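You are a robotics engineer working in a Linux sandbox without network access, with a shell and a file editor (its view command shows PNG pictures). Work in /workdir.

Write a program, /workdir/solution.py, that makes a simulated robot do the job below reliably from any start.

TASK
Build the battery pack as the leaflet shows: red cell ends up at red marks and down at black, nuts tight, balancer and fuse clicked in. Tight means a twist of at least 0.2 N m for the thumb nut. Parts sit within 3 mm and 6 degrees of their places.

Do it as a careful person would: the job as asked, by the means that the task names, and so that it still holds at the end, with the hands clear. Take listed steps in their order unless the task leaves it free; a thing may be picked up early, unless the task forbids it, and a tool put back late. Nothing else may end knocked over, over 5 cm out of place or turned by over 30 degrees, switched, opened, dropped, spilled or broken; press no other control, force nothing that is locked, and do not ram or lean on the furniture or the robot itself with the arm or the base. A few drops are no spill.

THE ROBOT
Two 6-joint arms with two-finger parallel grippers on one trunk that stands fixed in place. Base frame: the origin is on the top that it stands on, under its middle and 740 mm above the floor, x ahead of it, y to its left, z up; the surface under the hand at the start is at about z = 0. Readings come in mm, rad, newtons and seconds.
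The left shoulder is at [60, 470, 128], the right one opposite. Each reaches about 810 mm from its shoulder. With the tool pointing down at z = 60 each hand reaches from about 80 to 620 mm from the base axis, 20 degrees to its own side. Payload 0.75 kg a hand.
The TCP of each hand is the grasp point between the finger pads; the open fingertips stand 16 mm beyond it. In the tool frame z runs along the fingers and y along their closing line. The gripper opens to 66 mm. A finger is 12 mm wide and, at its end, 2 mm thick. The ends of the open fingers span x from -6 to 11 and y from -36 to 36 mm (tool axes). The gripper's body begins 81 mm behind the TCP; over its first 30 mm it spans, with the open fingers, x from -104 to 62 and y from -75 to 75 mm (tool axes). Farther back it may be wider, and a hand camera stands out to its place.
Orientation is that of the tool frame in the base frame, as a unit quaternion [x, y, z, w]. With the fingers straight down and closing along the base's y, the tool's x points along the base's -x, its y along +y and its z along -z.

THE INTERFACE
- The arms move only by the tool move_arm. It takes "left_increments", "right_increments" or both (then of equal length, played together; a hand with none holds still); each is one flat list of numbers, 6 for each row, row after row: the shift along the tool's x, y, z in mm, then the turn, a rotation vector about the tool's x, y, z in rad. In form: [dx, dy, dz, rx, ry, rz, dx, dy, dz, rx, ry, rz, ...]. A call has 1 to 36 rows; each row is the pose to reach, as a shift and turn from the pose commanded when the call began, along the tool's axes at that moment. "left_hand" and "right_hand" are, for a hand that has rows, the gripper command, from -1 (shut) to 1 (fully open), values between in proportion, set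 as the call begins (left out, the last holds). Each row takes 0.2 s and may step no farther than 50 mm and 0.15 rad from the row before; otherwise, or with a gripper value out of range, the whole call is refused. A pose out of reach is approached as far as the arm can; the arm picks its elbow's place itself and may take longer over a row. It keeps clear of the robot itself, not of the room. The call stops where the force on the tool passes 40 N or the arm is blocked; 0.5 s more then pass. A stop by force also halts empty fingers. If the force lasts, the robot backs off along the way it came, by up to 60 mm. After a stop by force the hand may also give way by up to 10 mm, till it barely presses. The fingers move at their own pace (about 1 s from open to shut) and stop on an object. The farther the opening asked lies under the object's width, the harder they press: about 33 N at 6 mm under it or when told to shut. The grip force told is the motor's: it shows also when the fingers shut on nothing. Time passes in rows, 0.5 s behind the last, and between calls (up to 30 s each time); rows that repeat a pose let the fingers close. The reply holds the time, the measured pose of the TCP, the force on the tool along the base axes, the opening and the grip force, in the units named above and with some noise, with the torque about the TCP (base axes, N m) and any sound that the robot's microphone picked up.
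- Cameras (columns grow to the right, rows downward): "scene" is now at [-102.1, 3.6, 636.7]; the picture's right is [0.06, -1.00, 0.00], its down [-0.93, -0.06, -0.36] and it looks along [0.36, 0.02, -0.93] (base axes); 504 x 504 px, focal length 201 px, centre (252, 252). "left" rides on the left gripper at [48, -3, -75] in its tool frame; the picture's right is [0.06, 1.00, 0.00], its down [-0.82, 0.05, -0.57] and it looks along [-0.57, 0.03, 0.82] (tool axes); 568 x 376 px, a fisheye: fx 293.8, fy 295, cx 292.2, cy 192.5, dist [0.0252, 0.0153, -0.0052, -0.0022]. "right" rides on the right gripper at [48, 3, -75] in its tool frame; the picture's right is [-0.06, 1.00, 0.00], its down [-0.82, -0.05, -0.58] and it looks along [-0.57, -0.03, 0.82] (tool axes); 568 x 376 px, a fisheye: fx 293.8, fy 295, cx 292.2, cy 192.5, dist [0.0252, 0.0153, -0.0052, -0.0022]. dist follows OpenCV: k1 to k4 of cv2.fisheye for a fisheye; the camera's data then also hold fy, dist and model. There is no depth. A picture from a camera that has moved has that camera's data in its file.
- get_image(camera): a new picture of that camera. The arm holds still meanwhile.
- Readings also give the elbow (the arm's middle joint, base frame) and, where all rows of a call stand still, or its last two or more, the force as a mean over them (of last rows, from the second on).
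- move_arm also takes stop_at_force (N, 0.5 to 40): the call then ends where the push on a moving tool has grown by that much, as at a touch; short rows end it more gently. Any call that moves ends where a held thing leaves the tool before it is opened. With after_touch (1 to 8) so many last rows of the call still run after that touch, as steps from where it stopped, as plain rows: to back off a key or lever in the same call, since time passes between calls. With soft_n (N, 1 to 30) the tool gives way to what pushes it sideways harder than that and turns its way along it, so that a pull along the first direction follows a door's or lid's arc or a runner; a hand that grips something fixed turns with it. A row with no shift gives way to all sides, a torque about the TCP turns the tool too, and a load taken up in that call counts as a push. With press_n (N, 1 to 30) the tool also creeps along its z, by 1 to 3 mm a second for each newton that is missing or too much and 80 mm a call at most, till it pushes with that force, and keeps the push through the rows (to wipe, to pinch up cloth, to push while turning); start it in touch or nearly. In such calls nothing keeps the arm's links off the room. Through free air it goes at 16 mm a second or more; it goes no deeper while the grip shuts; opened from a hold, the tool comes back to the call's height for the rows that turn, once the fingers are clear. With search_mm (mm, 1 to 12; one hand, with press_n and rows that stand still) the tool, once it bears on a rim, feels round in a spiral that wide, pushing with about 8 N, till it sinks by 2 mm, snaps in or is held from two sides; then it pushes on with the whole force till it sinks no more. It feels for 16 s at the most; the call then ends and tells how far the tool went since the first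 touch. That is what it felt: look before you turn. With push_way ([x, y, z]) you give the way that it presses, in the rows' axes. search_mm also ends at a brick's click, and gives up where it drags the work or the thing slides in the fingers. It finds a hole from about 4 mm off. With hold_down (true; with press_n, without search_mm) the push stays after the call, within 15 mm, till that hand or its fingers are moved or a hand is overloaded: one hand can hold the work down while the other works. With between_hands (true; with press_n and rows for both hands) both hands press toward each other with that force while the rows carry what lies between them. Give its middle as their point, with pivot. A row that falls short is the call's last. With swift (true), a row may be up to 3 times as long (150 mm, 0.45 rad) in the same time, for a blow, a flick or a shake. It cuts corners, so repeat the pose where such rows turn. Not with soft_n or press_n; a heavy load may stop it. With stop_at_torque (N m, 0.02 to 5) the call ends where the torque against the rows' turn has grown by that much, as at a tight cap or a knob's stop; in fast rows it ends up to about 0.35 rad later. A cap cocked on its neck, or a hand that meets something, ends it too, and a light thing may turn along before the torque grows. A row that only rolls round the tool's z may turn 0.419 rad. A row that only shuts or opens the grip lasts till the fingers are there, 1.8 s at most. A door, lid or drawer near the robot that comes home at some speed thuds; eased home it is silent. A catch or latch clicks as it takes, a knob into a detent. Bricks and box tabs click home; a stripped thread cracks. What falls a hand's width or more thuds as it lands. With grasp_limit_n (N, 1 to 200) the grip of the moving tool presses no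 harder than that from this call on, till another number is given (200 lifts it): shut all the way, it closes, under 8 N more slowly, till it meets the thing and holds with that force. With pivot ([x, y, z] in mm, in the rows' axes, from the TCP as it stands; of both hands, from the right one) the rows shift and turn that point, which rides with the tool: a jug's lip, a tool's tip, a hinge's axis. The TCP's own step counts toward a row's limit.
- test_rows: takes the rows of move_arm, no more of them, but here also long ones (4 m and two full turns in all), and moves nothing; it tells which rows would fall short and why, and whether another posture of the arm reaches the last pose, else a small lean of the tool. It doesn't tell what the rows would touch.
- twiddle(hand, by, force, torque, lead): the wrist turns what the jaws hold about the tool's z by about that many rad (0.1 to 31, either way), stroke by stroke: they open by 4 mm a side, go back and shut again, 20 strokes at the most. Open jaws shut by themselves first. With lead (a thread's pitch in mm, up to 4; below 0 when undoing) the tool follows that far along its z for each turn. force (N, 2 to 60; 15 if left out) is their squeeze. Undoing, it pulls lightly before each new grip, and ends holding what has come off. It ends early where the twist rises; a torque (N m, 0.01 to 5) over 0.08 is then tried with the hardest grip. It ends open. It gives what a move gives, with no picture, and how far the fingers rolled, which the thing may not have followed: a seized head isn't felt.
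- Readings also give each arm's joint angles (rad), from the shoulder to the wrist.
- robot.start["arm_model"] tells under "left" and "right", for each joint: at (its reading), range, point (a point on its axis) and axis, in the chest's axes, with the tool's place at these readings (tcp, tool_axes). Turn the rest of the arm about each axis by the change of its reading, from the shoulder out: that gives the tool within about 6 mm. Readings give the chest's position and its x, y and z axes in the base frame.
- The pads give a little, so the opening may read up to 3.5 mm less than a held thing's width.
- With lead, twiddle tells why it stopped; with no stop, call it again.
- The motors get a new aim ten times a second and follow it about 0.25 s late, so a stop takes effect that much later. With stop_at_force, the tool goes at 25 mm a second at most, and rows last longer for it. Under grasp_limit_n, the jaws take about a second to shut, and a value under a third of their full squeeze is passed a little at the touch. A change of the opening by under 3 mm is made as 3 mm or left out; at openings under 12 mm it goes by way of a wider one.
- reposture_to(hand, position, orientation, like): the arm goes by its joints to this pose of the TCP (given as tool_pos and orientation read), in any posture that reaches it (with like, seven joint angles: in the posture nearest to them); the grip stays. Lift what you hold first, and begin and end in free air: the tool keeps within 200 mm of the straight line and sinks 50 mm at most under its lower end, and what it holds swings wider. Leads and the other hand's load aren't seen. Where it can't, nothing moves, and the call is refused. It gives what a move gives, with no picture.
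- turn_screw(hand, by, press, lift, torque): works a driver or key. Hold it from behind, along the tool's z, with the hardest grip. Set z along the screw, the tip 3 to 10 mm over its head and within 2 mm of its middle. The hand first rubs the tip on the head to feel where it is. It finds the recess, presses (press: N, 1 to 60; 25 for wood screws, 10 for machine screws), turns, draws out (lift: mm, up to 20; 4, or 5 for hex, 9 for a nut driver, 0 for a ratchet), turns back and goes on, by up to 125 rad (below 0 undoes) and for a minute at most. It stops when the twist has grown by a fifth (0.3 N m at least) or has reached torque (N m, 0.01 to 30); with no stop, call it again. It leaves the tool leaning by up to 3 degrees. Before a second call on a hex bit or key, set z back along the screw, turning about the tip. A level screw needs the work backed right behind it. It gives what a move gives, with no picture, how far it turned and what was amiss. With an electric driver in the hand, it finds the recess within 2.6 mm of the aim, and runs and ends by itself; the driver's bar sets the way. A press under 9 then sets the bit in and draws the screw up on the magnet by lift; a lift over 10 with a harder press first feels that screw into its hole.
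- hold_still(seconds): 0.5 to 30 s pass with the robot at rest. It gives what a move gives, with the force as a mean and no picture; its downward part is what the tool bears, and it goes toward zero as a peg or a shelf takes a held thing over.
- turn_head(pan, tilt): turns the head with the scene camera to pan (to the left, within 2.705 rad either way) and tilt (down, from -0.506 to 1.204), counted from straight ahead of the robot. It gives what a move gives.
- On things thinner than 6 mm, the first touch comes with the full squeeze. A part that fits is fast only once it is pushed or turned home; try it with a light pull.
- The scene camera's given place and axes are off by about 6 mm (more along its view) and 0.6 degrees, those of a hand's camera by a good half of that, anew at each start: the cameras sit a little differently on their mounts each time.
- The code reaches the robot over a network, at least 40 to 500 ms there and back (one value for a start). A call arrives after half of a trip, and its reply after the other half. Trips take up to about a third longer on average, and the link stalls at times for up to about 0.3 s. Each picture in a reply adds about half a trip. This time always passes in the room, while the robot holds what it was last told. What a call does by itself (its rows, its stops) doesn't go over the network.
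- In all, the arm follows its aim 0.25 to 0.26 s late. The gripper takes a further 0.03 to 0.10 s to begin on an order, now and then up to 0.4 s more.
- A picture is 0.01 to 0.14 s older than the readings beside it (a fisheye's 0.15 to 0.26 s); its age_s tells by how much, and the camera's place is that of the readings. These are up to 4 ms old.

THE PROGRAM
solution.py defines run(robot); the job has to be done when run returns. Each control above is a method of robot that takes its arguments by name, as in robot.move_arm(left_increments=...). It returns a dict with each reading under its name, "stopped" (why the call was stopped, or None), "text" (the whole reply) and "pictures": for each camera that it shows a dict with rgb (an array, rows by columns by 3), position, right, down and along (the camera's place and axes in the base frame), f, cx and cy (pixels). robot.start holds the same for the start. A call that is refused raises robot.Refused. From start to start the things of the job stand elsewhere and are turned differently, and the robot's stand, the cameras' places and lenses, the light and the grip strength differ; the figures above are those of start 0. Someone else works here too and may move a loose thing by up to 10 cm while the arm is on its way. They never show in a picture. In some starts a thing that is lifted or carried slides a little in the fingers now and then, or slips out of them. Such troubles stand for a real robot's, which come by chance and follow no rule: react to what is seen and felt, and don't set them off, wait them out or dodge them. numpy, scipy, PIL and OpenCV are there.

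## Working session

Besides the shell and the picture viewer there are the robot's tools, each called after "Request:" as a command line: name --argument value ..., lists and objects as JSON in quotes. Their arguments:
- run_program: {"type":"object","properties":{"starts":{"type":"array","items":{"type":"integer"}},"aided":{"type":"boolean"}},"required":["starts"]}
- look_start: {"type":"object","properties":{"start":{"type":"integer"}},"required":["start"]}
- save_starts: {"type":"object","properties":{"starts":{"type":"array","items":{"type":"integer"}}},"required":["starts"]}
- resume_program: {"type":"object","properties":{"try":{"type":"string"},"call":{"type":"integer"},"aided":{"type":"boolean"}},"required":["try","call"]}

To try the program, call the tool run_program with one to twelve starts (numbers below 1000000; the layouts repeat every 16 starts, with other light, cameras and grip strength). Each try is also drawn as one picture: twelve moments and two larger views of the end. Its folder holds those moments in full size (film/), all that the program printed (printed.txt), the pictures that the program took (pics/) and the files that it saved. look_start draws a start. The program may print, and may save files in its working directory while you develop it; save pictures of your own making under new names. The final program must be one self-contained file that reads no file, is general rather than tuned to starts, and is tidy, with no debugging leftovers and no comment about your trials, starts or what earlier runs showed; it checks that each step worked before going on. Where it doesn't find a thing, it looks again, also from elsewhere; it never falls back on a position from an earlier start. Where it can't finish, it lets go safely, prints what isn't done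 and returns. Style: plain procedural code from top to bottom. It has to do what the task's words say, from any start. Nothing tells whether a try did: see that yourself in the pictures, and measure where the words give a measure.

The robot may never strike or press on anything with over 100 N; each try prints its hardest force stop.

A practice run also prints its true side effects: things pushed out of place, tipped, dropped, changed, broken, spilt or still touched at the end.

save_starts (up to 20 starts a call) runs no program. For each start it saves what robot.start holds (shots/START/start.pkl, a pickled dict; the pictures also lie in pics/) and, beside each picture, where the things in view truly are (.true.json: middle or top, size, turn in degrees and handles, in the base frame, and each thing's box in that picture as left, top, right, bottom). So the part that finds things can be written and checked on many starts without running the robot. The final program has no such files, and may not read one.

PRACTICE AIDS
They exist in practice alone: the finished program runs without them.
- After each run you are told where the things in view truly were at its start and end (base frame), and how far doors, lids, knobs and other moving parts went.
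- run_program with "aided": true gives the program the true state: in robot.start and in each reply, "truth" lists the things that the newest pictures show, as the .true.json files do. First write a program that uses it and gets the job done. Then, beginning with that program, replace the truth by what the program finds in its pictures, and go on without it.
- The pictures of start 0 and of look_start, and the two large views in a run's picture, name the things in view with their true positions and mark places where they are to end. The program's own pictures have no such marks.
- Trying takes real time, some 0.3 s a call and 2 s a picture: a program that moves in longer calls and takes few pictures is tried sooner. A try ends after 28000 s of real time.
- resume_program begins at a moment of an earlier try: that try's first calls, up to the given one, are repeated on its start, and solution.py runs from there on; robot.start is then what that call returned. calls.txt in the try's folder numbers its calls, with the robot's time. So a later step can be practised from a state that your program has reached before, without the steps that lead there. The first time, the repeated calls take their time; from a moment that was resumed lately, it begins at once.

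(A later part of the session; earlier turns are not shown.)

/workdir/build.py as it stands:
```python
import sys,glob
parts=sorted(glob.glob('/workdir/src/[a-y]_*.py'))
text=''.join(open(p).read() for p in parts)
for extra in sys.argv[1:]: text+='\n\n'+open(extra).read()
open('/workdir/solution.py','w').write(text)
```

```bash
cd /workdir; cat src/e_plan.py; sed -n 1,330p src/f_job.py
```

```text
# ---------------------------------------------------------------- choosing hands and grips

PAD = np.array([2.2, 0, 11])
CLEAR_HEIGHT, LONGEST_STRETCH = 130, 596
LEANS = (0, 12, -12, 24, -24, 36, -36, 48, -48)


def pinch(width, height, yaw=90 * DEG, side=np.eye(4), offset=0.0, leans=LEANS, price=0.0):
    """A place to pinch a part: how wide it is there, and the pose of the pads' middle on it."""
    return SimpleNamespace(width=width, leans=leans, price=price,
                           pads=flat(0, 0, height) @ side @ downward((0, 0, 0), yaw) @ pose((offset, 0, 0)))


def spare(width, height, side, yaw=0.0, out=0.0):
    """A pinch for a part that has fallen over, or that passes between the hands."""
    return pinch(width, height, yaw, side @ pose(out * UP), leans=(0, 24, -24), price=5)


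PINCHES = {
    "cell": [pinch(21, 55), pinch(21, 15, side=OVER), spare(21, 18, SIDE), spare(21, 52, SIDE)],
    "frame": [pinch(32.3, 6.8)],
    "bar": [pinch(32.2, 6.8)],
    "link": [pinch(16, 8.5), spare(43.5, 1.3, OVER), spare(43.5, 1.3, SIDE)],
    "nut": [pinch(25.8, 10, offset=PAD[0], leans=(0,)), spare(25.8, 7, OVER), spare(25.8, 9, SIDE)],
    "balancer": [pinch(14, 31), pinch(44, 31, yaw=0), pinch(14, 31, offset=9, price=2), pinch(14, 31, offset=-9, price=2),
                 spare(44, 19, OVER), spare(44, 19, SIDE, out=1)],
    "fuse": [pinch(12, 23), pinch(29, 23, yaw=0), spare(29, 18, OVER), spare(29, 18, SIDE, out=1.5)],
}


def other(hand):
    return HANDS[1 - HANDS.index(hand)]


def alike_turns(name):
    """The turns about its own z that leave a part looking the same."""
    count = 24 if kind_of(name) in ("cell", "nut") else 2
    return [flat(0, 0, 0, 2 * np.pi * i / count) for i in range(count)]


def grips_of(name):
    """All ways to hold a part, the plainest first."""
    grips = []
    for p in PINCHES[kind_of(name)]:
        for lean in np.array(p.leans) * DEG:
            shallower = max(0, 5.3 * (np.cos(lean) - 1) + 5 * abs(np.sin(lean)))
            grips.append(SimpleNamespace(width=p.width, price=p.price + abs(lean) / (12 * DEG),
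                                         hand=p.pads @ pose((0, 0, -shallower), (0, lean, 0)) @ pose(-PAD)))
    return sorted(grips, key=lambda grip: grip.price)


def clearance(T, gap, but):
    """The room between a hand at this pose and the table and all things but one."""
    boxes = hand_boxes(gap)
    corners = apply(T, corners_of(boxes))
    room = corners[:, 2].min()
    for name in known():
        form, at = form_of(name), place(name)
        if name != but and room_between(form["boxes"], apply(inverse(at), T[None, :3, 3])) < 200:
            margin = 25 * (name == "leaflet")
            room = min(room, room_between(boxes, apply(inverse(T) @ at, form["edges"][::4, :3])) - margin,
                       room_between(form["boxes"], apply(inverse(at), corners)) - margin)
    return room


def span(name, T):
    """The lowest and the highest z of a thing at a pose."""
    z = apply(T, corners_of(form_of(name)["boxes"]))[:, 2]
    return z.min(), z.max()


def overhead(T, name, part=None):
    """A pose of the hand raised till it, and a part that rides with it, clear all that stands on the table."""
    lowest = apply(T, corners_of(hand_boxes(30)))[:, 2].min()
    if name:
        lowest = min(lowest, span(name, T @ S.pose[name] if part is None else part)[0])
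    return shifted(T, max(0, CLEAR_HEIGHT - lowest) * UP)


def strain(hand, T):
    """How awkward a pose is for the arm; infinite if it is out of reach."""
    if stretch(hand, T) > LONGEST_STRETCH:
        return np.inf
    joints = posture(hand, T)
    if (joints < S.arm[hand].limits[0] + 0.1).any() or (joints > S.arm[hand].limits[1] - 0.1).any():
        return np.inf
    return (max(0, stretch(hand, T) - 560) / 15 + 0.5 * abs(joints[3]) + 10 * max(0, 0.35 - abs(joints[4]))
            + 0.15 * joints[5] ** 2)


def best_turn(hand, name, part, hold, gap, turn_price=0.0):
    """Of the alike turns of a part at a pose, the one that suits a hand which holds it so, and its price."""
    options = []
    for turn in alike_turns(name):
        T = part @ turn @ hold
        if T[2, 2] < -0.6 and stretch(hand, overhead(T, name, part)) < LONGEST_STRETCH:
            turned = np.linalg.norm(turn_of(inverse(place(name)) @ part @ turn))
            options.append((strain(hand, T) + turn_price * turned, part @ turn))
    best = (np.inf, None)
    for price, turned in sorted(options, key=lambda option: option[0]):
        if price < best[0] and clearance(turned @ hold, gap, name) > 0.3:
            price += 0.3 * max(0, 5 - clearance(shifted(turned @ hold, 5 * UP), gap, name))
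            best = min(best, (price, turned), key=lambda option: option[0])
    return best


def meeting(giver, name, held, grip):
    """Where a hand that holds a part so (its pose on the part) can offer it to the other for a grip:
    the price, and the poses of both hands."""
    taker, best = other(giver), (np.inf, None, None)
    across = unit((S.arm[taker].points[0] - S.arm[giver].points[0]))
    giving, taking = hand_boxes(grip.width), hand_boxes(grip.width + 16)
    for turn in alike_turns(name)[::max(1, len(alike_turns(name)) // 4)]:
        G = inverse(held) @ turn @ grip.hand
        if min(room_between(giving, apply(G, corners_of(taking))), room_between(taking, apply(inverse(G), corners_of(giving)))) < 3:
            continue
        level = pose(turn=Rotation.align_vectors([across], [unit(UP - G[:3, 2])])[0].as_rotvec())
        for roll in np.arange(12) * np.pi / 6:
            T = pose(turn=roll * across) @ level
            T = shifted(T, (210, 0, 240) - apply(T, G[:3, 3] / 2))
            price = strain(giver, T) + strain(taker, T @ G) + 3 * (T[2, 2] + (T @ G)[2, 2])
            best = min(best, (price, T, T @ G), key=lambda option: option[0])
    return best


def cheapest(options):
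    return [option[1:] for option in sorted(options, key=lambda option: option[0]) if option[0] < np.inf]


def plan(name, seat):
    """The hands and grips that hold a part in turn, from where it is to its seat; none if it can't be done."""
    holder, goal = S.carrier[name], place("base") @ seat
    picks, places, direct = [], [], [(np.inf, None)]
    if holder in HANDS:
        held = SimpleNamespace(hand=holder, grip=SimpleNamespace(width=S.gap[holder], hand=inverse(S.pose[name])))
        picks.append((0, held))
        if best_turn(holder, name, goal, held.grip.hand, held.grip.width + 6)[0] < np.inf:
            return [held]
    for grip in grips_of(name):
        for hand in HANDS if grip.price <= min(price for price, _ in direct) else ():
            way = SimpleNamespace(hand=hand, grip=grip)
            places.append((grip.price + best_turn(hand, name, goal, grip.hand, grip.width + 6)[0], way))
            if holder not in HANDS:
                price, way.part = best_turn(hand, name, place(name), grip.hand, grip.width + 16)
                picks.append((grip.price + price, way))
                direct.append((price + places[-1][0], way))
    pairs = cheapest([(a + b, first, last) for a, first in picks for b, last in places])

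    def can_pass(giver, taker):
        return giver.hand != taker.hand and meeting(giver.hand, name, giver.grip.hand, taker.grip)[0] < np.inf

    detours = ((first, way, last) for first, last in pairs[:12] for _, way in places)
    for ways in itertools.chain(cheapest(direct), pairs, detours):
        if all(map(can_pass, ways, ways[1:])):
            return ways
    return None


# ---------------------------------------------------------------- getting about

def travel(hand, goal, **options):
    """Goes up, across and down to a pose."""
    load = load_of(hand)
    start, above = (overhead(T, load) for T in (place(hand), goal))
    end = joints_for(hand, above, posture(hand, above))
    path = line(hand, S.joints[hand], start)
    path += path[-1:] + swing(hand, path[-1], end)
    path += path[-1:] + line(hand, end, goal)
    play(hand, path, **options)


def park(hand):
    """Takes a hand out of the middle."""
    side = np.sign(S.arm[hand].points[0, 1])
    if side * place(hand)[1, 3] < 300 or place(hand)[2, 3] < CLEAR_HEIGHT:
        travel(hand, downward((230, side * 380, 200), 0))


def view_from_above(point, height=300, yaw=0.0):
    """Takes a picture with the nearer hand from over a point, or from as near to that as it reaches."""
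    hand = min(HANDS, key=lambda hand: np.linalg.norm(point - S.arm[hand].points[0]) + 200 * bool(load_of(hand)))
    T = downward((0, 0, 0), yaw, -17 * DEG)
    T = shifted(T, np.r_[point[:2], height] - apply(T, S.pose[hand + " camera"][:3, 3]))
    while stretch(hand, T) > 570 or np.hypot(*T[:2, 3]) < 170:
        T = shifted(T, 10 * unit((200, S.arm[hand].points[0, 1], T[2, 3]) - T[:3, 3]))
    if np.linalg.norm((place(other(hand)) - T)[:2, 3]) < 300:
        park(other(hand))
    travel(hand, T, **({} if load_of(hand) else opening(hand, 66)))
    return take_view(hand)


# ---------------------------------------------------------------- finding things

TABLE_SPOTS = grid(flat(160, 0, 0), 216, 480, 12)
LOOKOUTS = [point for point in grid(flat(240, 0, 0), 180, 450, 180) if np.linalg.norm(point) > 150]
LARGE = ("base", "parts tray", "cell tray")


def rests_of(name, near=0.0):
    """The poses in which a thing stands the way it was laid out, within an eighth of a turn of a yaw."""
    if name == "leaflet":
        return [flat(0, 0, 0, yaw * DEG) @ pose(turn=(0, -60 * DEG, 0)) for yaw in range(-18, 19, 6)]
    return [flat(0, 0, 0, near + yaw * DEG) for yaw in range(-45, 46, 9)]


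def see_cells(view):
    """Tells for each cell in the tray which end is up."""
    for cell, hole in zip(CELLS, TRAY_HOLES):
        ways, scores = (flat(*hole, 5), flat(*hole, 75) @ OVER), []
        for T in ways:
            put(cell, T, "cell tray", 0)
            points, colours = patch(view, cell, known())
            scores.append(likeness(view, apply(relative(view["camera"], cell), points)[None], colours)[0])
        put(cell, ways[np.argmax(scores)], "cell tray", doubt(1, 0.3, 1, 1))
    for cell in CELLS:
        see(view, cell)


def view_of(name):
    """A picture from above in which a large thing is seen."""
    for attempt in range(2):
        if attempt or name not in known():
            seek(name)
        view = view_from_above(place(name)[:3, 3], 320, wrap(yaw_of(place(name)), np.pi))
        if see(view, name, least=0.6):
            return view
    raise Setback(f"the {name} can't be made out", name)


def survey():
    """Finds all things: the large ones from the head, then the small ones from over their trays."""
    for hand in HANDS:
        if not calibrate(hand, S.robot.start["pictures"][hand]):
            park(hand)
            calibrate(hand, S.robot.get_image(camera=hand)["pictures"][hand])
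    for cell, hole in zip(CELLS, TRAY_HOLES):
        put(cell, flat(*hole, 5), "cell tray", doubt(1, 0.3, 1, 1))
    view = make_view("scene", S.robot.start["pictures"]["scene"])
    for name in ("bar", "parts tray", "base", "cell tray", "frame"):
        find(view, name, rests_of(name), TABLE_SPOTS, least=0.5)
    find(view, "leaflet", rests_of("leaflet"), grid(flat(380, 0, 0), 100, 260, 15), least=0.5)
    for name, at in HOLDERS.items():
        put(name, flat(*at, 10), "parts tray", doubt(2, 0.5, 1, 1))
    view = view_of("parts tray")
    for name in ("base", "bar", "balancer", "fuse"):
        see(view, name)
    T = place("parts tray")
    for name in LINKS + NUTS:
        find(view, name, rests_of(name, yaw_of(T))[2::3], grid(T @ pose((0, 0, 8)), 66, 102, 6), "parts tray", least=0.5)
    view = view_of("cell tray")
    for name in ("base", "frame"):
        see(view, name)
    see_cells(view)
    for name in THINGS:
        if name not in known() + ["leaflet"]:
            seek(name)
    view_of("base")


def falls_of(name):
    """All poses in which a part may come to rest on a level top, with its middle over the origin."""
    form, rests = form_of(name), []
    attitudes = (np.eye(4),) if name in LONG_PARTS else (np.eye(4), OVER, SIDE)
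    for attitude in attitudes:
        corners = apply(attitude, corners_of(form["boxes"]))
        rest = shifted(attitude, -np.r_[(corners.min(0) + corners.max(0))[:2] / 2, corners[:, 2].min()])
        yaws = range(0, 360, 15) if attitude is SIDE else [0] if kind_of(name) in ("cell", "nut") else range(0, 180, 9)
        rests += [flat(0, 0, 0, yaw * DEG) @ rest for yaw in yaws]
    return rests


def find_fallen(view, name, near):
    """Looks round a point for a part that lies in any way on the table, a tray or the pack's plate."""
    spots = grid(flat(*near[:2], 0), 126, 126, 12 if name in LONG_PARTS else 6)
    for least in (0.75, 0.55):
        for carrier, top in (("parts tray", 8), ("cell tray", 24), ("base", 8.5), (None, 0)):
            there = spots[covers(carrier, spots)] if carrier else spots
            if len(there) and find(view, name, falls_of(name), there + top * UP, carrier, least=least):
                return True
    return False


def look_down_at(point, height=280):
    """A picture from above, with the large things in it sighted."""
    view = view_from_above(point, height)
    for name in LARGE:
        if name in known() and np.linalg.norm((middle_of(name) - point)[:2]) < 220:
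            see(view, name)
    return view


def seek_large(name):
    """Looks for a large thing from the head, and then from over the table."""
    rests = rests_of(name, yaw_of(place(name)))
    for hand in HANDS:
        park(hand)
    if find(take_view("scene"), name, rests, TABLE_SPOTS, least=0.5):
        return True
    rests += rests_of(name, yaw_of(place(name)) + np.pi / 2)
    return any(find(look_down_at(point, 340), name, rests, TABLE_SPOTS, least=0.75) for point in LOOKOUTS)


def seek_small(name):
    """Looks for a small part where it has lately been, then round there, then all over the table."""
    last = middle_of(name if name in known() else "parts tray")
    for T, carrier in S.haunts.get(name, []):
        point = (place(carrier) @ T)[:3, 3]
        if np.linalg.norm((point - last)[:2]) < 80:
            view = look_down_at(point, point[2] + 220)
            if carrier and not see(view, carrier):
                seek(carrier)
                view_of(carrier)
                last = point = (place(carrier) @ T)[:3, 3]
                view = look_down_at(point, point[2] + 220)
            put(name, T, carrier, doubt(3, 0.5, 2, 5))
            if see(view, name, least=0.45 if name in NUTS else 0.6):
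                return True
    put(name, NOWHERE, None, 0)
    points = [last] + sorted(LOOKOUTS, key=lambda point: np.linalg.norm(point - last))
    return any(find_fallen(look_down_at(point), name, point) for point in points)


def seek(name):
    """Looks for a thing that isn't where it was thought to be."""
    if not (seek_large if name in LARGE + LONG_PARTS else seek_small)(name):
        raise Setback(f"the {name} isn't found", name)


# ---------------------------------------------------------------- taking and handing over

def see_pack(view):
    return any([see(view, part) for part in ("base", "frame", "bar") if part == "base" or part in S.built])


def look_at(hand, name, least=0.5):
    """Sights a thing and what it stands on."""
    view = take_view(hand)
    if S.carrier[name] == "base":
        see_pack(view)
    elif S.carrier[name]:
        see(view, S.carrier[name])
    return see(view, name, least=least - 0.12 * (name in NUTS))


def settle_in_fingers(name, side, turn):
    """A held thing may have slid between the pads, or turned about them."""
    A = np.eye(6)
    A[:3, 3:] = np.cross(np.eye(3), S.pose[name][:3, 3] - PAD).T
    loosen(name, A @ np.diag(np.array([side, 0.1 * side, side, 0.15 * turn * DEG, turn * DEG, 0.15 * turn * DEG]) ** 2) @ A.T)


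def shut_on(hand, name, grip):
    """Shuts the fingers; they draw the thing to their middle."""
    set_grip(hand, 0)
    if not grip.width - 4.5 < S.gap[hand] < grip.width + 2:
        set_grip(hand, grip.width + 16)
        raise Setback(f"the fingers missed the {name}", None if S.carrier[name] in HANDS else name)
    T = relative(hand, name)
    nearest = min((inverse(turn @ grip.hand) for turn in alike_turns(name)), key=lambda M: np.linalg.norm(apart(M, T)[3:]))
    step = apart(pose(PAD), T @ inverse(nearest) @ pose(PAD)) * (1, 0, 1, 0, 1, 0)
    put(name, moved(pose(PAD), step) @ pose(-PAD) @ nearest, hand, doubt(0.4, 0.4, 0.4, 0.4))
    settle_in_fingers(name, 1, 2)


def take_up(name, way):
    hand, grip = way.hand, way.grip
    hold = inverse(place(name)) @ way.part @ grip.hand
    depth = span(name, place(name))[1] - apply(way.part @ grip.hand, TIP)[2] + 6
    S.haunts[name] = [(S.pose[name], S.carrier[name])]
    park(other(hand))
    heights = [depth + 130] * (name in LONG_PARTS) + [depth + 40, depth]
    travel(hand, shifted(place(name) @ hold, heights[0] * UP), **opening(hand, grip.width + 16))
    for height in heights[1:] + [depth]:
        if not look_at(hand, name):
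            raise Setback(f"the {name} isn't where it was", name)
        go(hand, shifted(place(name) @ hold, height * UP), pace=15)
    reach(hand, place(name) @ hold)
    S.haunts[name] = [(S.pose[name], S.carrier[name])]
    shut_on(hand, name, grip)
    go(hand, shifted(place(hand), 25 * UP), pace=8)


def hand_over(name, way):
    giver, taker = other(way.hand), way.hand
    _, offer, take = meeting(giver, name, inverse(S.pose[name]), way.grip)
    hold = inverse(offer @ S.pose[name]) @ take
    travel(giver, offer)
    settle_in_fingers(name, 2, 4)
    see(take_view(giver), name)
    travel(taker, place(name) @ hold @ pose((0, 0, -70)), **opening(taker, 60))
    try:
        for back in (30, 0, 0):
            if not see(take_view(taker), name, least=0.4) and back:
                raise Setback(f"the {name} isn't seen in the other hand")
            go(taker, place(name) @ hold @ pose((0, 0, -back)), pace=10)
        shut_on(taker, name, way.grip)
        set_grip(giver, 50)
    finally:
        empty = other(S.carrier[name])
        go(empty, place(empty) @ pose((0, 0, -70)), pace=15)
        park(empty)


def fetch(name, seat):
    """Gets a part into a hand that can put it in its seat, and returns that hand."""
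    for _ in range(4):
        ways = plan(name, seat)
        if not ways:
            raise Setback(f"no grip gets the {name} to its place")
        if S.carrier[name] not in HANDS:
            take_up(name, ways[0])
        elif len(ways) == 1:
            return ways[0].hand
        else:
            hand_over(name, ways[1])
    raise Setback(f"the {name} doesn't come to hand")


# ---------------------------------------------------------------- placing

# For each kind: the height over its seat at which it first meets the pack, and how well it is lined up before.
ENTRY = {"cell": (18, 1.2), "frame": (43.5, 0.7), "link": (10, 0.6), "bar": (16.5, 0.7), "nut": (1.5, 0.6),
         "balancer": (12, 0.6), "fuse": (12, 0.6)}


def aim(hand, name, seat, lift):
    """The hand's pose that has the held part so far over its seat."""
    return shifted(place("base") @ seat, lift * UP) @ inverse(S.pose[name])


def offsets(name, seat, T=None):
    """Where the lower corners of a part (at a pose) are, from where they belong."""
    corners = corners_of(form_of(name)["boxes"][:1])
    corners = corners[apply(seat, corners)[:, 2] < apply(seat, corners)[:, 2].mean()]
    return apply(inverse(place("base")) @ (place(name) if T is None else T), corners) - apply(seat, corners)


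def line_up(hand, name, seat, lift, within):
    """Sets the joints so that the shoulder alone can lower the part to a height over its seat; the others
    then stay where friction holds them. Returns the joint angles for that height."""
    wanted = joints_for(hand, aim(hand, name, seat, lift), S.joints[hand])
    shoulder = np.eye(6)[1]
    raised = wanted + shoulder * 6 / forward(hand, wanted)[1][2, 1]
    for attempt in range(12):
        play(hand, [raised])
        lowered = np.where(shoulder, wanted, S.joints[hand])
        miss = np.linalg.norm(offsets(name, seat, true_pose(hand, lowered) @ S.pose[name])[:, :2], axis=1).max()
        if miss < within * (1 + 0.1 * attempt):
            break
    return lowered


def lower(hand, name, seat):
    """Lines a part up and lowers it, stage by stage, into its seat or till it stays behind."""
    entry, within = ENTRY[kind_of(name)]
    height = entry - 1
    lowered = line_up(hand, name, seat, height, within)
    play(hand, list(np.linspace(S.joints[hand], lowered, 4)[1:]), touching=True)
    while height > -2 and offsets(name, seat)[:, 2].mean() < height + 6:
        height = max(height - 10, -2)
        go(hand, aim(hand, name, seat, height), pace=4, touching=True)


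def push_home(hand, name, seat):
    """Pushes a module on, ever harder, till it snaps in, and eases off again."""
    for depth in range(4, 40, 4):
        if "snap" in S.heard or S.reply[hand + "_contact_force"][2] > 31:
            break
        go(hand, aim(hand, name, seat, -depth), pace=60, touching=True)
    go(hand, place(hand), touching=True)


def look_at_work(hand, name, side=0.3, turn=0.5):
    """Sights the pack and the held part in one picture. Tells whether the pack is seen."""
    view = take_view(hand)
    seen = see_pack(view)
    settle_in_fingers(name, side, turn)
    if not see(view, name, least=0.55):
        settle_in_fingers(name, 2, 4)
        see(view, name, least=0.4)
    return seen


def bring_over(hand, name, seat):
    """Brings a held part to just over its seat, by way of a pose from which it doesn't hide the pack."""
    entry = ENTRY[kind_of(name)][0]
```

```bash
cd /workdir; sed -n '331,$p' src/f_job.py; grep -n "get_image" -A6 mock.py
```

```text
    aside = unit(np.cross(UP, place("base")[:3, 3] - S.arm[hand].points[0])) * np.sign(S.arm[hand].points[0, 1])
    park(other(hand))
    if name in LONG_PARTS:
        travel(hand, shifted(aim(hand, name, seat, entry + 30), 45 * aside))
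        look_at_work(hand, name, 2, 4)
        go(hand, aim(hand, name, seat, entry + 25), pace=15)
    else:
        travel(hand, aim(hand, name, seat, entry + 30))
    if not look_at_work(hand, name, 2, 4):
        raise Setback("the pack isn't where it was", "base")
    go(hand, aim(hand, name, seat, entry + 6), pace=10)
    look_at_work(hand, name)


def insert(hand, name, seat):
    """Puts a held part in its seat, and goes on holding it."""
    seat = inverse(place("base")) @ best_turn(hand, name, place("base") @ seat, inverse(S.pose[name]), S.gap[hand] + 6,
                                              turn_price=len(alike_turns(name)) == 2)[1]
    bring_over(hand, name, seat)
    S.haunts[name].insert(0, (seat, "base"))
    for _ in range(4):
        S.heard = ""
        lower(hand, name, seat)
        if name in HOLDERS:
            push_home(hand, name, seat)
        look_at_work(hand, name, 1, 3)
        off = offsets(name, seat)
        if "snap" in S.heard if name in HOLDERS else off[:, 2].max() < 5 and abs(off.mean(0)[:2]).max() < 3:
            return seat
        go(hand, shifted(place(hand), (ENTRY[kind_of(name)][0] + 8 - off[:, 2].min()) * UP), pace=8)
        look_at_work(hand, name, 1, 3)
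        go(hand, aim(hand, name, seat, ENTRY[kind_of(name)][0] + 6))
        look_at_work(hand, name)
    raise Setback(f"the {name} doesn't go in")


def let_go(hand, name, seat):
    """Opens the fingers, draws them off and looks whether the part has stayed."""
    put(name, seat, "base", doubt(0.5, 1, 0.5, 0.3) if name in LONG_PARTS else doubt(0.8, 1.2, 1.5, 1.5))
    set_grip(hand, S.gap[hand] + 10)
    go(hand, shifted(place(hand), 45 * UP), pace=12)
    if not look_at(hand, name):
        raise Setback(f"the {name} isn't seen in its place", name)


def is_seated(name, seat):
    steps = [apart(seat @ turn, relative("base", name)) for turn in alike_turns(name)]
    step = min(steps, key=lambda step: np.linalg.norm(step[3:]))
    return np.linalg.norm(step[:3]) < 3.5 and np.linalg.norm(step[3:]) < 9 * DEG


def free_spots():
    spots = TABLE_SPOTS[(np.linalg.norm(TABLE_SPOTS, axis=1) > 130) & (TABLE_SPOTS[:, 0] > 20)]
    for name in known():
        if S.carrier[name] not in HANDS:
            spots = spots[~covers(name, spots, 35)]
    return spots


def pass_on(name):
    """Stands a part where both hands reach it: on the bar if that is on, or else on the table."""
    grip = grips_of(name)[0]
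    on_bar = [apply(place("base"), (ROW, y, ON_BAR)) for y in range(-60, 61, 20) if "bar" in S.built]
    for spot in sorted([*on_bar, *free_spots()], key=lambda spot: abs(spot[1]) - 2 * spot[2])[:150]:
        T = flat(*spot, np.pi / 2)
        if all(best_turn(hand, name, T, grip.hand, grip.width + 16)[0] < 4 for hand in HANDS):
            seat = inverse(place("base")) @ T
            hand = fetch(name, seat)
            return let_go(hand, name, insert(hand, name, seat))


def bring(name, seat):
    """Puts a part in its seat. Returns the hand, which still holds it, and the seat as the part is turned."""
    if name not in HOLDERS and not plan(name, seat):
        pass_on(name)
    hand = fetch(name, seat)
    return hand, insert(hand, name, seat)


def build_in(name, seat):
    if not is_seated(name, seat):
        hand, seat = bring(name, seat)
        let_go(hand, name, seat)
    S.built[name] = seat


# ---------------------------------------------------------------- the nuts

PITCH, STROKE, TIGHT = 1.0, 2.8, 0.2
ON_STUD, ON_BAR = 115, 109


def clockwise(hand):
    """The way that the wrist's joint goes to do up a screw."""
    return np.sign(S.arm[hand].axes[5] @ S.arm[hand].tool[:3, 2])


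def nut_grip(nut, yaw, lift=0.0):
    return downward(apply(place(nut), (0, 0, 10 + PAD[2] + lift)), yaw)


def set_height(nut, height):
    stud = min(STUDS, key=lambda y: abs(y - S.pose[nut][1, 3]))
    put(nut, flat(ROW, stud, np.clip(height, ON_BAR, ON_STUD)), "base", doubt(0.3, 0.5, 0.2, 0.1))


def seen_height(view, nut):
    """How high a nut stands on its stud, by where the picture shows its dark bore."""
    heights = np.arange(ON_BAR - 3, ON_STUD + 3, 0.25)
    rings = [circle_points(*S.pose[nut][:2, 3], radius, 12.3)[:, :3] + heights[:, None, None] * UP for radius in (4.6, 2.2)]
    outer, inner = (np.log(pick_up(view["image"], to_pixels(view, apply(relative(view["camera"], "base"), ring))) + 5)
                    for ring in rings)
    return heights[(outer.mean((1, 2)) - inner.mean((1, 2))).argmax()]


def sight_pack(hand):
    view = take_view(hand)
    if not see_pack(view):
        raise Setback("the pack isn't where it was", "base")
    return view


def go_to_nut(nut):
    """Brings the nearer hand, open, round a nut on its stud, and returns that hand."""
    hand = min(HANDS, key=lambda hand: stretch(hand, nut_grip(nut, 0)))
    yaw = bearing(hand, place(nut)[:3, 3])
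    if np.linalg.norm((place(hand) - nut_grip(nut, yaw))[:3, 3]) > 6:
        park(other(hand))
        travel(hand, nut_grip(nut, yaw, 45), **opening(hand, 42))
        for lift in (15, 0):
            sight_pack(hand)
            go(hand, nut_grip(nut, yaw, lift), pace=10)
    return hand


def room_to_turn(hand):
    return STROKE - clockwise(hand) * S.aim[hand][5]


def grip_nut(hand, nut, room):
    """Opens the hand, rolls it back if it has less room to turn than that, and grips the nut anew.
    The wrist takes up its friction first, so that whatever twist then grows is the nut's."""
    set_grip(hand, 42)
    if room_to_turn(hand) < room:
        roll(hand, -clockwise(hand) * STROKE)
    height = seen_height(sight_pack(hand), nut)
    if height > S.pose[nut][2, 3] + 3.5:
        set_height(nut, height - 2)
    reach(hand, nut_grip(nut, yaw_of(place(hand)) + np.pi), within=2.5)
    roll(hand, S.aim[hand][5] + 0.04 * clockwise(hand))
    S.friction[hand].append(S.reply[hand + "_wrist_torque"][2])
    set_grip(hand, 0)
    if not 21 < S.gap[hand] < 28:
        raise Setback(f"the fingers missed the {nut}", nut)


def turn_nut(hand, nut, angle, pace, twist):
    """Turns the gripped nut by an angle, or as far as the wrist goes. Tells whether the twist grew so far."""
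    before = S.joints[hand][5]
    stopped = roll(hand, S.aim[hand][5] + clockwise(hand) * min(angle, room_to_turn(hand)), pace, stop_at_torque=twist)
    set_height(nut, S.pose[nut][2, 3] - abs(S.joints[hand][5] - before) / (2 * np.pi) * PITCH)
    if S.gap[hand] < 15:
        raise Setback(f"the fingers slid off the {nut}")
    return bool(stopped)


def leave_nut(hand):
    set_grip(hand, 42)
    go(hand, shifted(place(hand), 45 * UP), pace=12)


def screw_on(nut, seat):
    """Starts a nut on its stud and runs it down to just over the bar."""
    if np.linalg.norm((relative("base", nut) - seat)[:2, 3]) > 3.5 or S.carrier[nut] != "base":
        hand, _ = bring(nut, seat)
        put(nut, seat, "base", 0)
        turn_nut(hand, nut, 2 * np.pi, 0.3, 0.45)
        set_grip(hand, 42)
    set_height(nut, S.pose[nut][2, 3])
    hand = go_to_nut(nut)
    for _ in range(12):
        to_go = (S.pose[nut][2, 3] - ON_BAR - 0.4) / PITCH * 2 * np.pi
        if to_go < 0.5:
            S.built[nut] = S.pose[nut]
            return leave_nut(hand)
        grip_nut(hand, nut, to_go)
        turn_nut(hand, nut, to_go, 0.4, 0.15)
    raise Setback(f"the {nut} doesn't run down")


def tighten(nut):
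    """Turns a nut on in short steps, from a new grip whenever it resists, till the twist has stopped the wrist
    twice. A weak grip slips before the twist that is first asked for; then less is asked, but more than tight."""
    set_height(nut, S.pose[nut][2, 3])
    hand, resists, bites, stops = go_to_nut(nut), True, 0, 0
    for _ in range(45):
        if resists or room_to_turn(hand) < 0.35:
            grip_nut(hand, nut, 2.0)
            gripped_at, fresh = place(hand)[:2, 3], True
        stopped = turn_nut(hand, nut, 0.35, 0.07, max(TIGHT + 0.02, 0.36 - 0.015 * bites))
        twist = S.reply[hand + "_wrist_torque"][2] - np.mean(S.friction[hand])
        resists = stopped or twist > 0.09 or np.linalg.norm(place(hand)[:2, 3] - gripped_at) > 2.5
        bites, stops = bites + resists, stops + stopped
        if stops == 2:
            return leave_nut(hand)
    raise Setback(f"the {nut} doesn't come tight")


# ---------------------------------------------------------------- the job

STEPS = ([("cell", flat(ROW, y, 15)) for y in HOLES[::2]] + [("cell", flat(ROW, y, 85) @ OVER) for y in HOLES[1::2]]
         + [("frame", flat(ROW, 0, 72))] + [("link", flat(ROW, y, 85)) for y in PEGS] + [("bar", flat(ROW, 0, 99))]
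         + [("nut", flat(ROW, y, ON_STUD)) for y in STUDS] + [("tight nuts", None)]
         + [("balancer", flat(SOCKET_ROW, 55, 12)), ("fuse", flat(SOCKET_ROW, -55, 12))])


def next_part(kind, seat):
    """Of the loose parts of a kind, the nearest one that stands the right way up, if any does."""
    loose = [name for name in THINGS if kind_of(name) == kind and name not in S.built]
    return min(loose, key=lambda name: np.linalg.norm(middle_of(name) - middle_of("base")) - 1000 * place(name)[2, 2] * seat[2, 2])


def free_hands():
    """Opens fingers that have shut on what they don't carry."""
    for hand in HANDS:
        if not load_of(hand) and S.gap[hand] > 5 and S.reply[hand + "_grasp_force"] > 5:
            set_grip(hand, S.gap[hand] + 14)


def persist(action, *arguments):
    """Does something; after a setback, looks for what was lost and goes at it again."""
    lost = None
    for attempts_left in range(7, -1, -1):
        try:
            free_hands()
            if lost:
                seek(lost)
            return action(*arguments)
        except (Setback, S.robot.Refused) as setback:
            print(f"Setback: {setback}")
            lost = getattr(setback, "lost", None)
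            if not attempts_left:
                raise Setback(str(setback))


def do_step(kind, seat):
    if kind == "tight nuts":
        for nut in NUTS:
            persist(tighten, nut)
    else:
        persist(screw_on if kind == "nut" else build_in, next_part(kind, seat), seat)


def clear_hands():
    """Sets down on the table whatever is still held, and takes both hands away."""
    for hand in HANDS:
        name = load_of(hand)
        if name:
            spot = min(free_spots(), key=lambda spot: np.linalg.norm(spot - S.arm[hand].points[0] - (200, 0, 0)))
            T = downward(spot, 0)
            travel(hand, shifted(T, (1 - min(span(name, T @ S.pose[name])[0], -TIP[2])) * UP))
            carry(name, None)
            set_grip(hand, 66)
        park(hand)


def inspect():
    """Looks the pack over from above, and returns the parts on top that aren't in their places."""
    view = view_of("base")
    return [name for name in ("bar", "balancer", "fuse") if not (see(view, name) and is_seated(name, S.built[name]))]


def run(robot):
    begin(robot)
    steps = list(STEPS)
    try:
        persist(survey)
        while steps:
            do_step(*steps[0])
            steps.pop(0)
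        amiss = persist(inspect)
        print("Not seen in place: " + ", ".join(amiss) if amiss else "The pack is built.")
    except Setback as setback:
        print(f"Stopped: {setback}. Not done: " + (", ".join(kind for kind, _ in steps) or "the last look"))
    try:
        persist(clear_hands)
    except Setback as setback:
        print(f"The hands aren't clear: {setback}")
34:    def get_image(s,camera): s.t+=1; return s.reply(pictures={camera:s.render(camera)})
35-    def release(s,h):
36-        n=s.held.pop(h,None)
37-        if n and WS.carrier[n]==h:
38-            if n in s.held.values(): return W.carry(n,W.other(h))
39-            W.carry(n,'base')
40-            for kind,seat in W.STEPS:
```

```bash
cd /workdir; sed -i 's/    def get_image(s,camera): s.t+=1; return s.reply(pictures={camera:s.render(camera)})/    def get_image(s,camera): s.t+=1; return dict(pictures={camera:s.render(camera)},stopped=None,text="")/' mock.py
sed -i 's/            gripped_at, fresh = place(hand)\[:2, 3\], True/            gripped_at = place(hand)[:2, 3]/' src/f_job.py
echo 'STEPS=STEPS[:1]' > short.py; python3 build.py hooks.py dev1.py short.py; tail -3 /tmp/m1.txt | cut -c1-200; tail -3 /tmp/q1.txt | cut -c1-200
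```

```text
                                                                                                                                                                                                        
real 605 calls 539
{'frame': [22.0, 0.0, 72.0], 'bar': [22.0, 0.0, 99.0], 'balancer': [-36.0, 55.0, 12.0], 'fuse': [-36.0, -55.0, 12.0], 'cell 1': [22.0, 15.0, 15.0], 'cell 2': [22.0, -15.0, 85.0], 'cell 3': [22.0, 75.0
   <53> right offsets [-0.5  0.1 -0.4  4.9  0.1 -0.7]
   <53> cell 1: 1.00  step [ 0.  -0.4 -0.   0.   0.   0. ] (0.4s)
   [54] move l r34 {'left_hand': 0.8181818181818181} t=129.8 p=[216.5, 101.3, 237.9] F=[0, 0, 0] gap=60.0  
```

Request:
run_program --starts '[16]' --aided true

```text
start 16: the program ran to its end; ended at 81 s after 29 calls; force stops 0; side effects: none; picture: runs/025_start16/film.png
truly, at the start (base frame, mm): pack base middle [205.0, 45.0, 58.0], turned -88.0 degrees; round cell middle [270.0, 328.0, 40.0], turned -113.0 degrees; round cell middle [238.0, 397.0, 40.0], turned -63.0 degrees; round cell middle [198.0, 301.0, 40.0], turned -13.0 degrees; round cell middle [250.0, 280.0, 40.0], turned 37.0 degrees; round cell middle [218.0, 349.0, 40.0], turned 87.0 degrees; round cell middle [290.0, 376.0, 40.0], turned 137.0 degrees; cell frame middle [45.0, 190.0, 12.0], turned -73.0 degrees; clamp bar middle [41.0, -235.0, 5.0], turned -83.0 degrees; cell link middle [148.0, -177.0, 15.0], turned -93.0 degrees; cell link middle [149.0, -249.0, 15.0], turned -89.0 degrees; cell link middle [149.0, -321.0, 15.0], turned -85.0 degrees; thumb nut middle [239.0, -293.0, 15.0], turned -90.0 degrees; thumb nut middle [204.0, -338.0, 15.0], turned -90.0 degrees; balancer module middle [228.0, -173.0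, 30.0], turned -90.0 degrees; fuse middle [229.0, -236.0, 26.0], turned -90.0 degrees
truly, at the end (base frame, mm): pack base middle [205.0, 45.0, 58.0], turned -88.0 degrees; round cell middle [270.0, 328.0, 40.0], turned -113.0 degrees; round cell middle [238.0, 397.0, 40.0], turned -63.0 degrees; round cell middle [224.0, 120.0, 50.0], turned -34.0 degrees; round cell middle [250.0, 280.0, 40.0], turned 37.0 degrees; round cell middle [218.0, 349.0, 40.0], turned 87.0 degrees; round cell middle [290.0, 376.0, 40.0], turned 137.0 degrees; cell frame middle [45.0, 190.0, 12.0], turned -73.0 degrees; clamp bar middle [41.0, -235.0, 5.0], turned -83.0 degrees; cell link middle [148.0, -177.0, 15.0], turned -93.0 degrees; cell link middle [149.0, -249.0, 15.0], turned -89.0 degrees; cell link middle [149.0, -321.0, 15.0], turned -85.0 degrees; thumb nut middle [239.0, -293.0, 15.0], turned -90.0 degrees; thumb nut middle [204.0, -338.0, 15.0], turned -90.0 degrees; balancer module middle [228.0, -173.0, 30.0], turned -90.0 degrees; fuse middle [229.0, -236.0, 26.0], turned -90.0 degrees
  File "solution.py", line 1768, in body
    if robot.start['time_s']==0: return _run(robot)
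                                        ~~~~^^^^^^^
  File "solution.py", line 1675, in run
    amiss = persist(inspect)
  File "solution.py", line 1632, in persist
    return action(*arguments)
  File "solution.py", line 1664, in inspect
    return [name for name in ("bar", "balancer", "fuse") if not (see(view, name) and is_seated(name, S.built[name]))]
                                                                                                     ~~~~~~~^^^^^^
KeyError: 'bar'
                                                                                                                                                                                                                                                                                                                                                                                                                                                                                                                                                                                                                                                                                                                                                                                                                                                                                                                                                                                                                                                                                                                                                                                                                                                                                                                                                                                                                                                                                                                                                                                                                                                                                                                                                                                                                                                                                                                                                                            
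real 123 calls 29
```

```bash
cd /workdir; python3 build.py hooks.py dev1.py
```

```text
(no output)
```

Request:
run_program --starts '[16,17,18,19,20,21,22,23,24,25,26,27]' --aided true

```text
start 16: the program ran to its end; ended at 892 s after 444 calls; force stops 0; side effects: none; picture: runs/026_start16/film.png
truly, at the start (base frame, mm): pack base middle [205.0, 45.0, 58.0], turned -88.0 degrees; round cell middle [270.0, 328.0, 40.0], turned -113.0 degrees; round cell middle [238.0, 397.0, 40.0], turned -63.0 degrees; round cell middle [198.0, 301.0, 40.0], turned -13.0 degrees; round cell middle [250.0, 280.0, 40.0], turned 37.0 degrees; round cell middle [218.0, 349.0, 40.0], turned 87.0 degrees; round cell middle [290.0, 376.0, 40.0], turned 137.0 degrees; cell frame middle [45.0, 190.0, 12.0], turned -73.0 degrees; clamp bar middle [41.0, -235.0, 5.0], turned -83.0 degrees; cell link middle [148.0, -177.0, 15.0], turned -93.0 degrees; cell link middle [149.0, -249.0, 15.0], turned -89.0 degrees; cell link middle [149.0, -321.0, 15.0], turned -85.0 degrees; thumb nut middle [239.0, -293.0, 15.0], turned -90.0 degrees; thumb nut middle [204.0, -338.0, 15.0], turned -90.0 degrees; balancer module middle [228.0, -173.0, 30.0], turned -90.0 degrees; fuse middle [229.0, -236.0, 26.0], turned -90.0 degrees
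truly, at the end (base frame, mm): pack base middle [209.0, 50.0, 58.0], turned -88.0 degrees; round cell middle [230.0, 66.0, 50.0], turned -147.0 degrees; round cell middle [231.0, 36.0, 50.0], turned -128.0 degrees; round cell middle [227.0, 126.0, 50.0], turned -33.0 degrees; round cell middle [229.0, 96.0, 50.0], turned 4.0 degrees; round cell middle [233.0, 6.0, 50.0], turned 52.0 degrees; round cell middle [234.0, -24.0, 50.0], turned -83.0 degrees; cell frame middle [230.0, 51.0, 84.0], turned -88.0 degrees; clamp bar middle [231.0, 51.0, 104.0], turned -88.0 degrees; thumb nut middle [226.0, 159.0, 116.0], turned 65.0 degrees; thumb nut middle [235.0, -57.0, 120.0], turned 117.0 degrees; balancer module middle [228.0, -173.0, 30.0], turned -90.0 degrees; fuse middle [229.0, -236.0, 26.0], turned -90.0 degrees; cell carrier middle [243.0, 339.0, 12.0], turned -113.0 degrees; pack parts board middle [189.0, -249.0, 11.0], turned -90.0 degrees; safety goggles middle [510.0, 530.0, 37.0], turned -100.0 degrees
  0. -5000.] (2.3s)
   <443> nut 2: 0.61  step [10.1  1.6  0.   0.  -0.  -0.4] (0.2s)
   <443> FIND nut 2 True [214.5  24.4  22.6] (3.5s)
Setback: no grip gets the nut 2 to its place
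Setback: no grip gets the nut 2 to its place
Setback: no grip gets the nut 2 to its place
Setback: no grip gets the nut 2 to its place
Setback: no grip gets the nut 2 to its place
Setback: no grip gets the nut 2 to its place
Stopped: no grip gets the nut 2 to its place. Not done: nut, tight nuts, balancer, fuse
   [444] move r r17  t=891.5 p=[229.8, -376.5, 214.1] F=[4.9, 3.9, 3.1] gap=65.9  
                                                                                                                                                                                                                                                                                                                                                                                                                                                                                                                                                                                                                                                                                                                                                                                                                                                                                                                                                                                                                                                                                                                                                                                                                                                                                                                                                                                                                                                                                                                                                                                                                                                                                                                                                                                                                                                                                                                                                                            
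real 2231 calls 444

start 17: the program ran to its end; ended at 1308 s after 653 calls; force stops 0; side effects: none; picture: runs/026_start17/film.png
truly, at the start (base frame, mm): pack base middle [224.0, 102.0, 58.0], turned -113.0 degrees; round cell middle [292.0, 348.0, 40.0], turned -103.0 degrees; round cell middle [249.0, 411.0, 40.0], turned -53.0 degrees; round cell middle [226.0, 309.0, 40.0], turned -3.0 degrees; round cell middle [280.0, 297.0, 40.0], turned 47.0 degrees; round cell middle [238.0, 360.0, 40.0], turned 97.0 degrees; round cell middle [304.0, 398.0, 40.0], turned 147.0 degrees; cell frame middle [89.0, 233.0, 12.0], turned -91.0 degrees; clamp bar middle [0.0, -180.0, 5.0], turned -72.0 degrees; cell link middle [148.0, -162.0, 15.0], turned -75.0 degrees; cell link middle [171.0, -231.0, 15.0], turned -71.0 degrees; cell link middle [193.0, -299.0, 15.0], turned -67.0 degrees; thumb nut middle [270.0, -245.0, 15.0], turned -72.0 degrees; thumb nut middle [251.0, -299.0, 15.0], turned -72.0 degrees; balancer module middle [223.0, -135.0, 30.0], turned -72.0 degrees; fuse middle [243.0, -194.0, 26.0], turned -72.0 degrees
truly, at the end (base frame, mm): pack base middle [224.0, 103.0, 58.0], turned -113.0 degrees; round cell middle [238.0, 81.0, 50.0], turned -138.0 degrees; round cell middle [227.0, 53.0, 50.0], turned 57.0 degrees; round cell middle [215.0, 25.0, 50.0], turned -92.0 degrees; cell frame middle [245.0, 95.0, 84.0], turned -113.0 degrees; clamp bar middle [244.0, 95.0, 104.0], turned -113.0 degrees; thumb nut middle [286.0, 194.0, 116.0], turned -134.0 degrees; thumb nut middle [202.0, -5.0, 116.0], turned -133.0 degrees; balancer module middle [212.0, 167.0, 34.0], turned 68.0 degrees; fuse middle [169.0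, 66.0, 30.0], turned -112.0 degrees; cell carrier middle [264.0, 354.0, 12.0], turned -103.0 degrees; pack parts board middle [209.0, -218.0, 11.0], turned -72.0 degrees; notebook middle [510.0, -420.0, 7.0], turned 5.0 degrees; safety goggles middle [510.0, 580.0, 37.0], turned -100.0 degrees; leaflet middle [477.0, 111.0, 133.0], turned -83.0 degrees
7 p=[233.3, -377.4, 198.4] F=[3.2, 3.0, 2.6] gap=20.7  
   [651] move l r17 {'left_hand': 1.0} t=1302.0 p=[246.2, 94.3, 232.4] F=[-6.2, 12.1, -6.8] gap=66.0  
   <652> left offsets [-0.7  0.1 -0.1  2.1 -0.9 -3.5]
   <652> base: 0.95  step [ 3.4 -0.   0.5 -0.4 -0.   0.2] (0.8s)
   <652> bar: 0.58  step [-0.7 -0.5  0.4  0.2 -0.5 -0.1] (0.1s)
   <652> balancer: 0.87  step [ 0.2  0.3  0.5  0.  -0.  -0. ] (0.1s)
   <652> fuse: 0.64  step [ 0.2  1.  -1.   0.9 -0.4  0.1] (0.0s)
The pack is built.
   [653] move l r17  t=1307.7 p=[227.4, 385.8, 201.5] F=[3.9, -4.3, 3.7] gap=66.0  
                                                                                                                                                                                                                                                                                                                                                                                                                                                                                                                                                                                                                                                                                                                                                                                                                                                                                                                                                                                                                                                                                                                                                                                                                                                                                                                                                                                                                                                                                                                         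                                                                                                                                                                                                                                                                                                                                                                                                                                                   
real 3043 calls 653

start 18: the program ran to its end; ended at 506 s after 242 calls; force stops 0; side effects: none; picture: runs/026_start18/film.png
truly, at the start (base frame, mm): pack base middle [206.0, 56.0, 58.0], turned -89.0 degrees; round cell middle [229.0, 305.0, 40.0], turned -84.0 degrees; round cell middle [169.0, 351.0, 40.0], turned -34.0 degrees; round cell middle [179.0, 248.0, 40.0], turned 16.0 degrees; round cell middle [235.0, 253.0, 40.0], turned 66.0 degrees; round cell middle [174.0, 300.0, 40.0], turned 116.0 degrees; round cell middle [224.0, 357.0, 40.0], turned 166.0 degrees; cell frame middle [21.0, 209.0, 12.0], turned -119.0 degrees; clamp bar middle [32.0, -236.0, 5.0], turned -91.0 degrees; cell link middle [196.0, -173.0, 15.0], turned -106.0 degrees; cell link middle [180.0, -243.0, 15.0], turned -102.0 degrees; cell link middle [163.0, -313.0, 15.0], turned -98.0 degrees; thumb nut middle [257.0, -308.0, 15.0], turned -103.0 degrees; thumb nut middle [212.0, -344.0, 15.0], turned -103.0 degrees; balancer module middle [275.0, -189.0, 30.0], turned -103.0 degrees; fuse middle [260.0, -250.0, 26.0], turned -103.0 degrees
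truly, at the end (base frame, mm): pack base middle [206.0, 56.0, 58.0], turned -89.0 degrees; round cell middle [229.0, 12.0, 50.0], turned -115.0 degrees; round cell middle [228.0, 42.0, 50.0], turned -69.0 degrees; round cell middle [226.0, 132.0, 50.0], turned -4.0 degrees; round cell middle [227.0, 102.0, 50.0], turned 34.0 degrees; round cell middle [227.0, 72.0, 50.0], turned 97.0 degrees; round cell middle [230.0, -18.0, 50.0], turned -92.0 degrees; cell frame middle [228.0, 57.0, 84.0], turned -89.0 degrees; clamp bar middle [32.0, -236.0, 5.0], turned -91.0 degrees; cell link middle [226.0, 117.0, 92.0], turned -89.0 degrees; cell link middle [180.0, -243.0, 15.0], turned -102.0 degrees; cell link middle [228.0, 58.0, 92.0], turned -88.0 degrees; thumb nut middle [257.0, -308.0, 15.0], turned -103.0 degrees; thumb nut middle [212.0, -344.0, 15.0], turned -103.0 degrees; balancer module middle [275.0, -189.0, 30.0], turned -103.0 degrees; fuse middle [260.0, -250.0, 26.0], turned -103.0 degrees
6 real=1185
--- 9 link
Setback: no grip gets the link 3 to its place
Setback: no grip gets the link 3 to its place
Setback: no grip gets the link 3 to its place
Setback: no grip gets the link 3 to its place
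Setback: no grip gets the link 3 to its place
Setback: no grip gets the link 3 to its place
Setback: no grip gets the link 3 to its place
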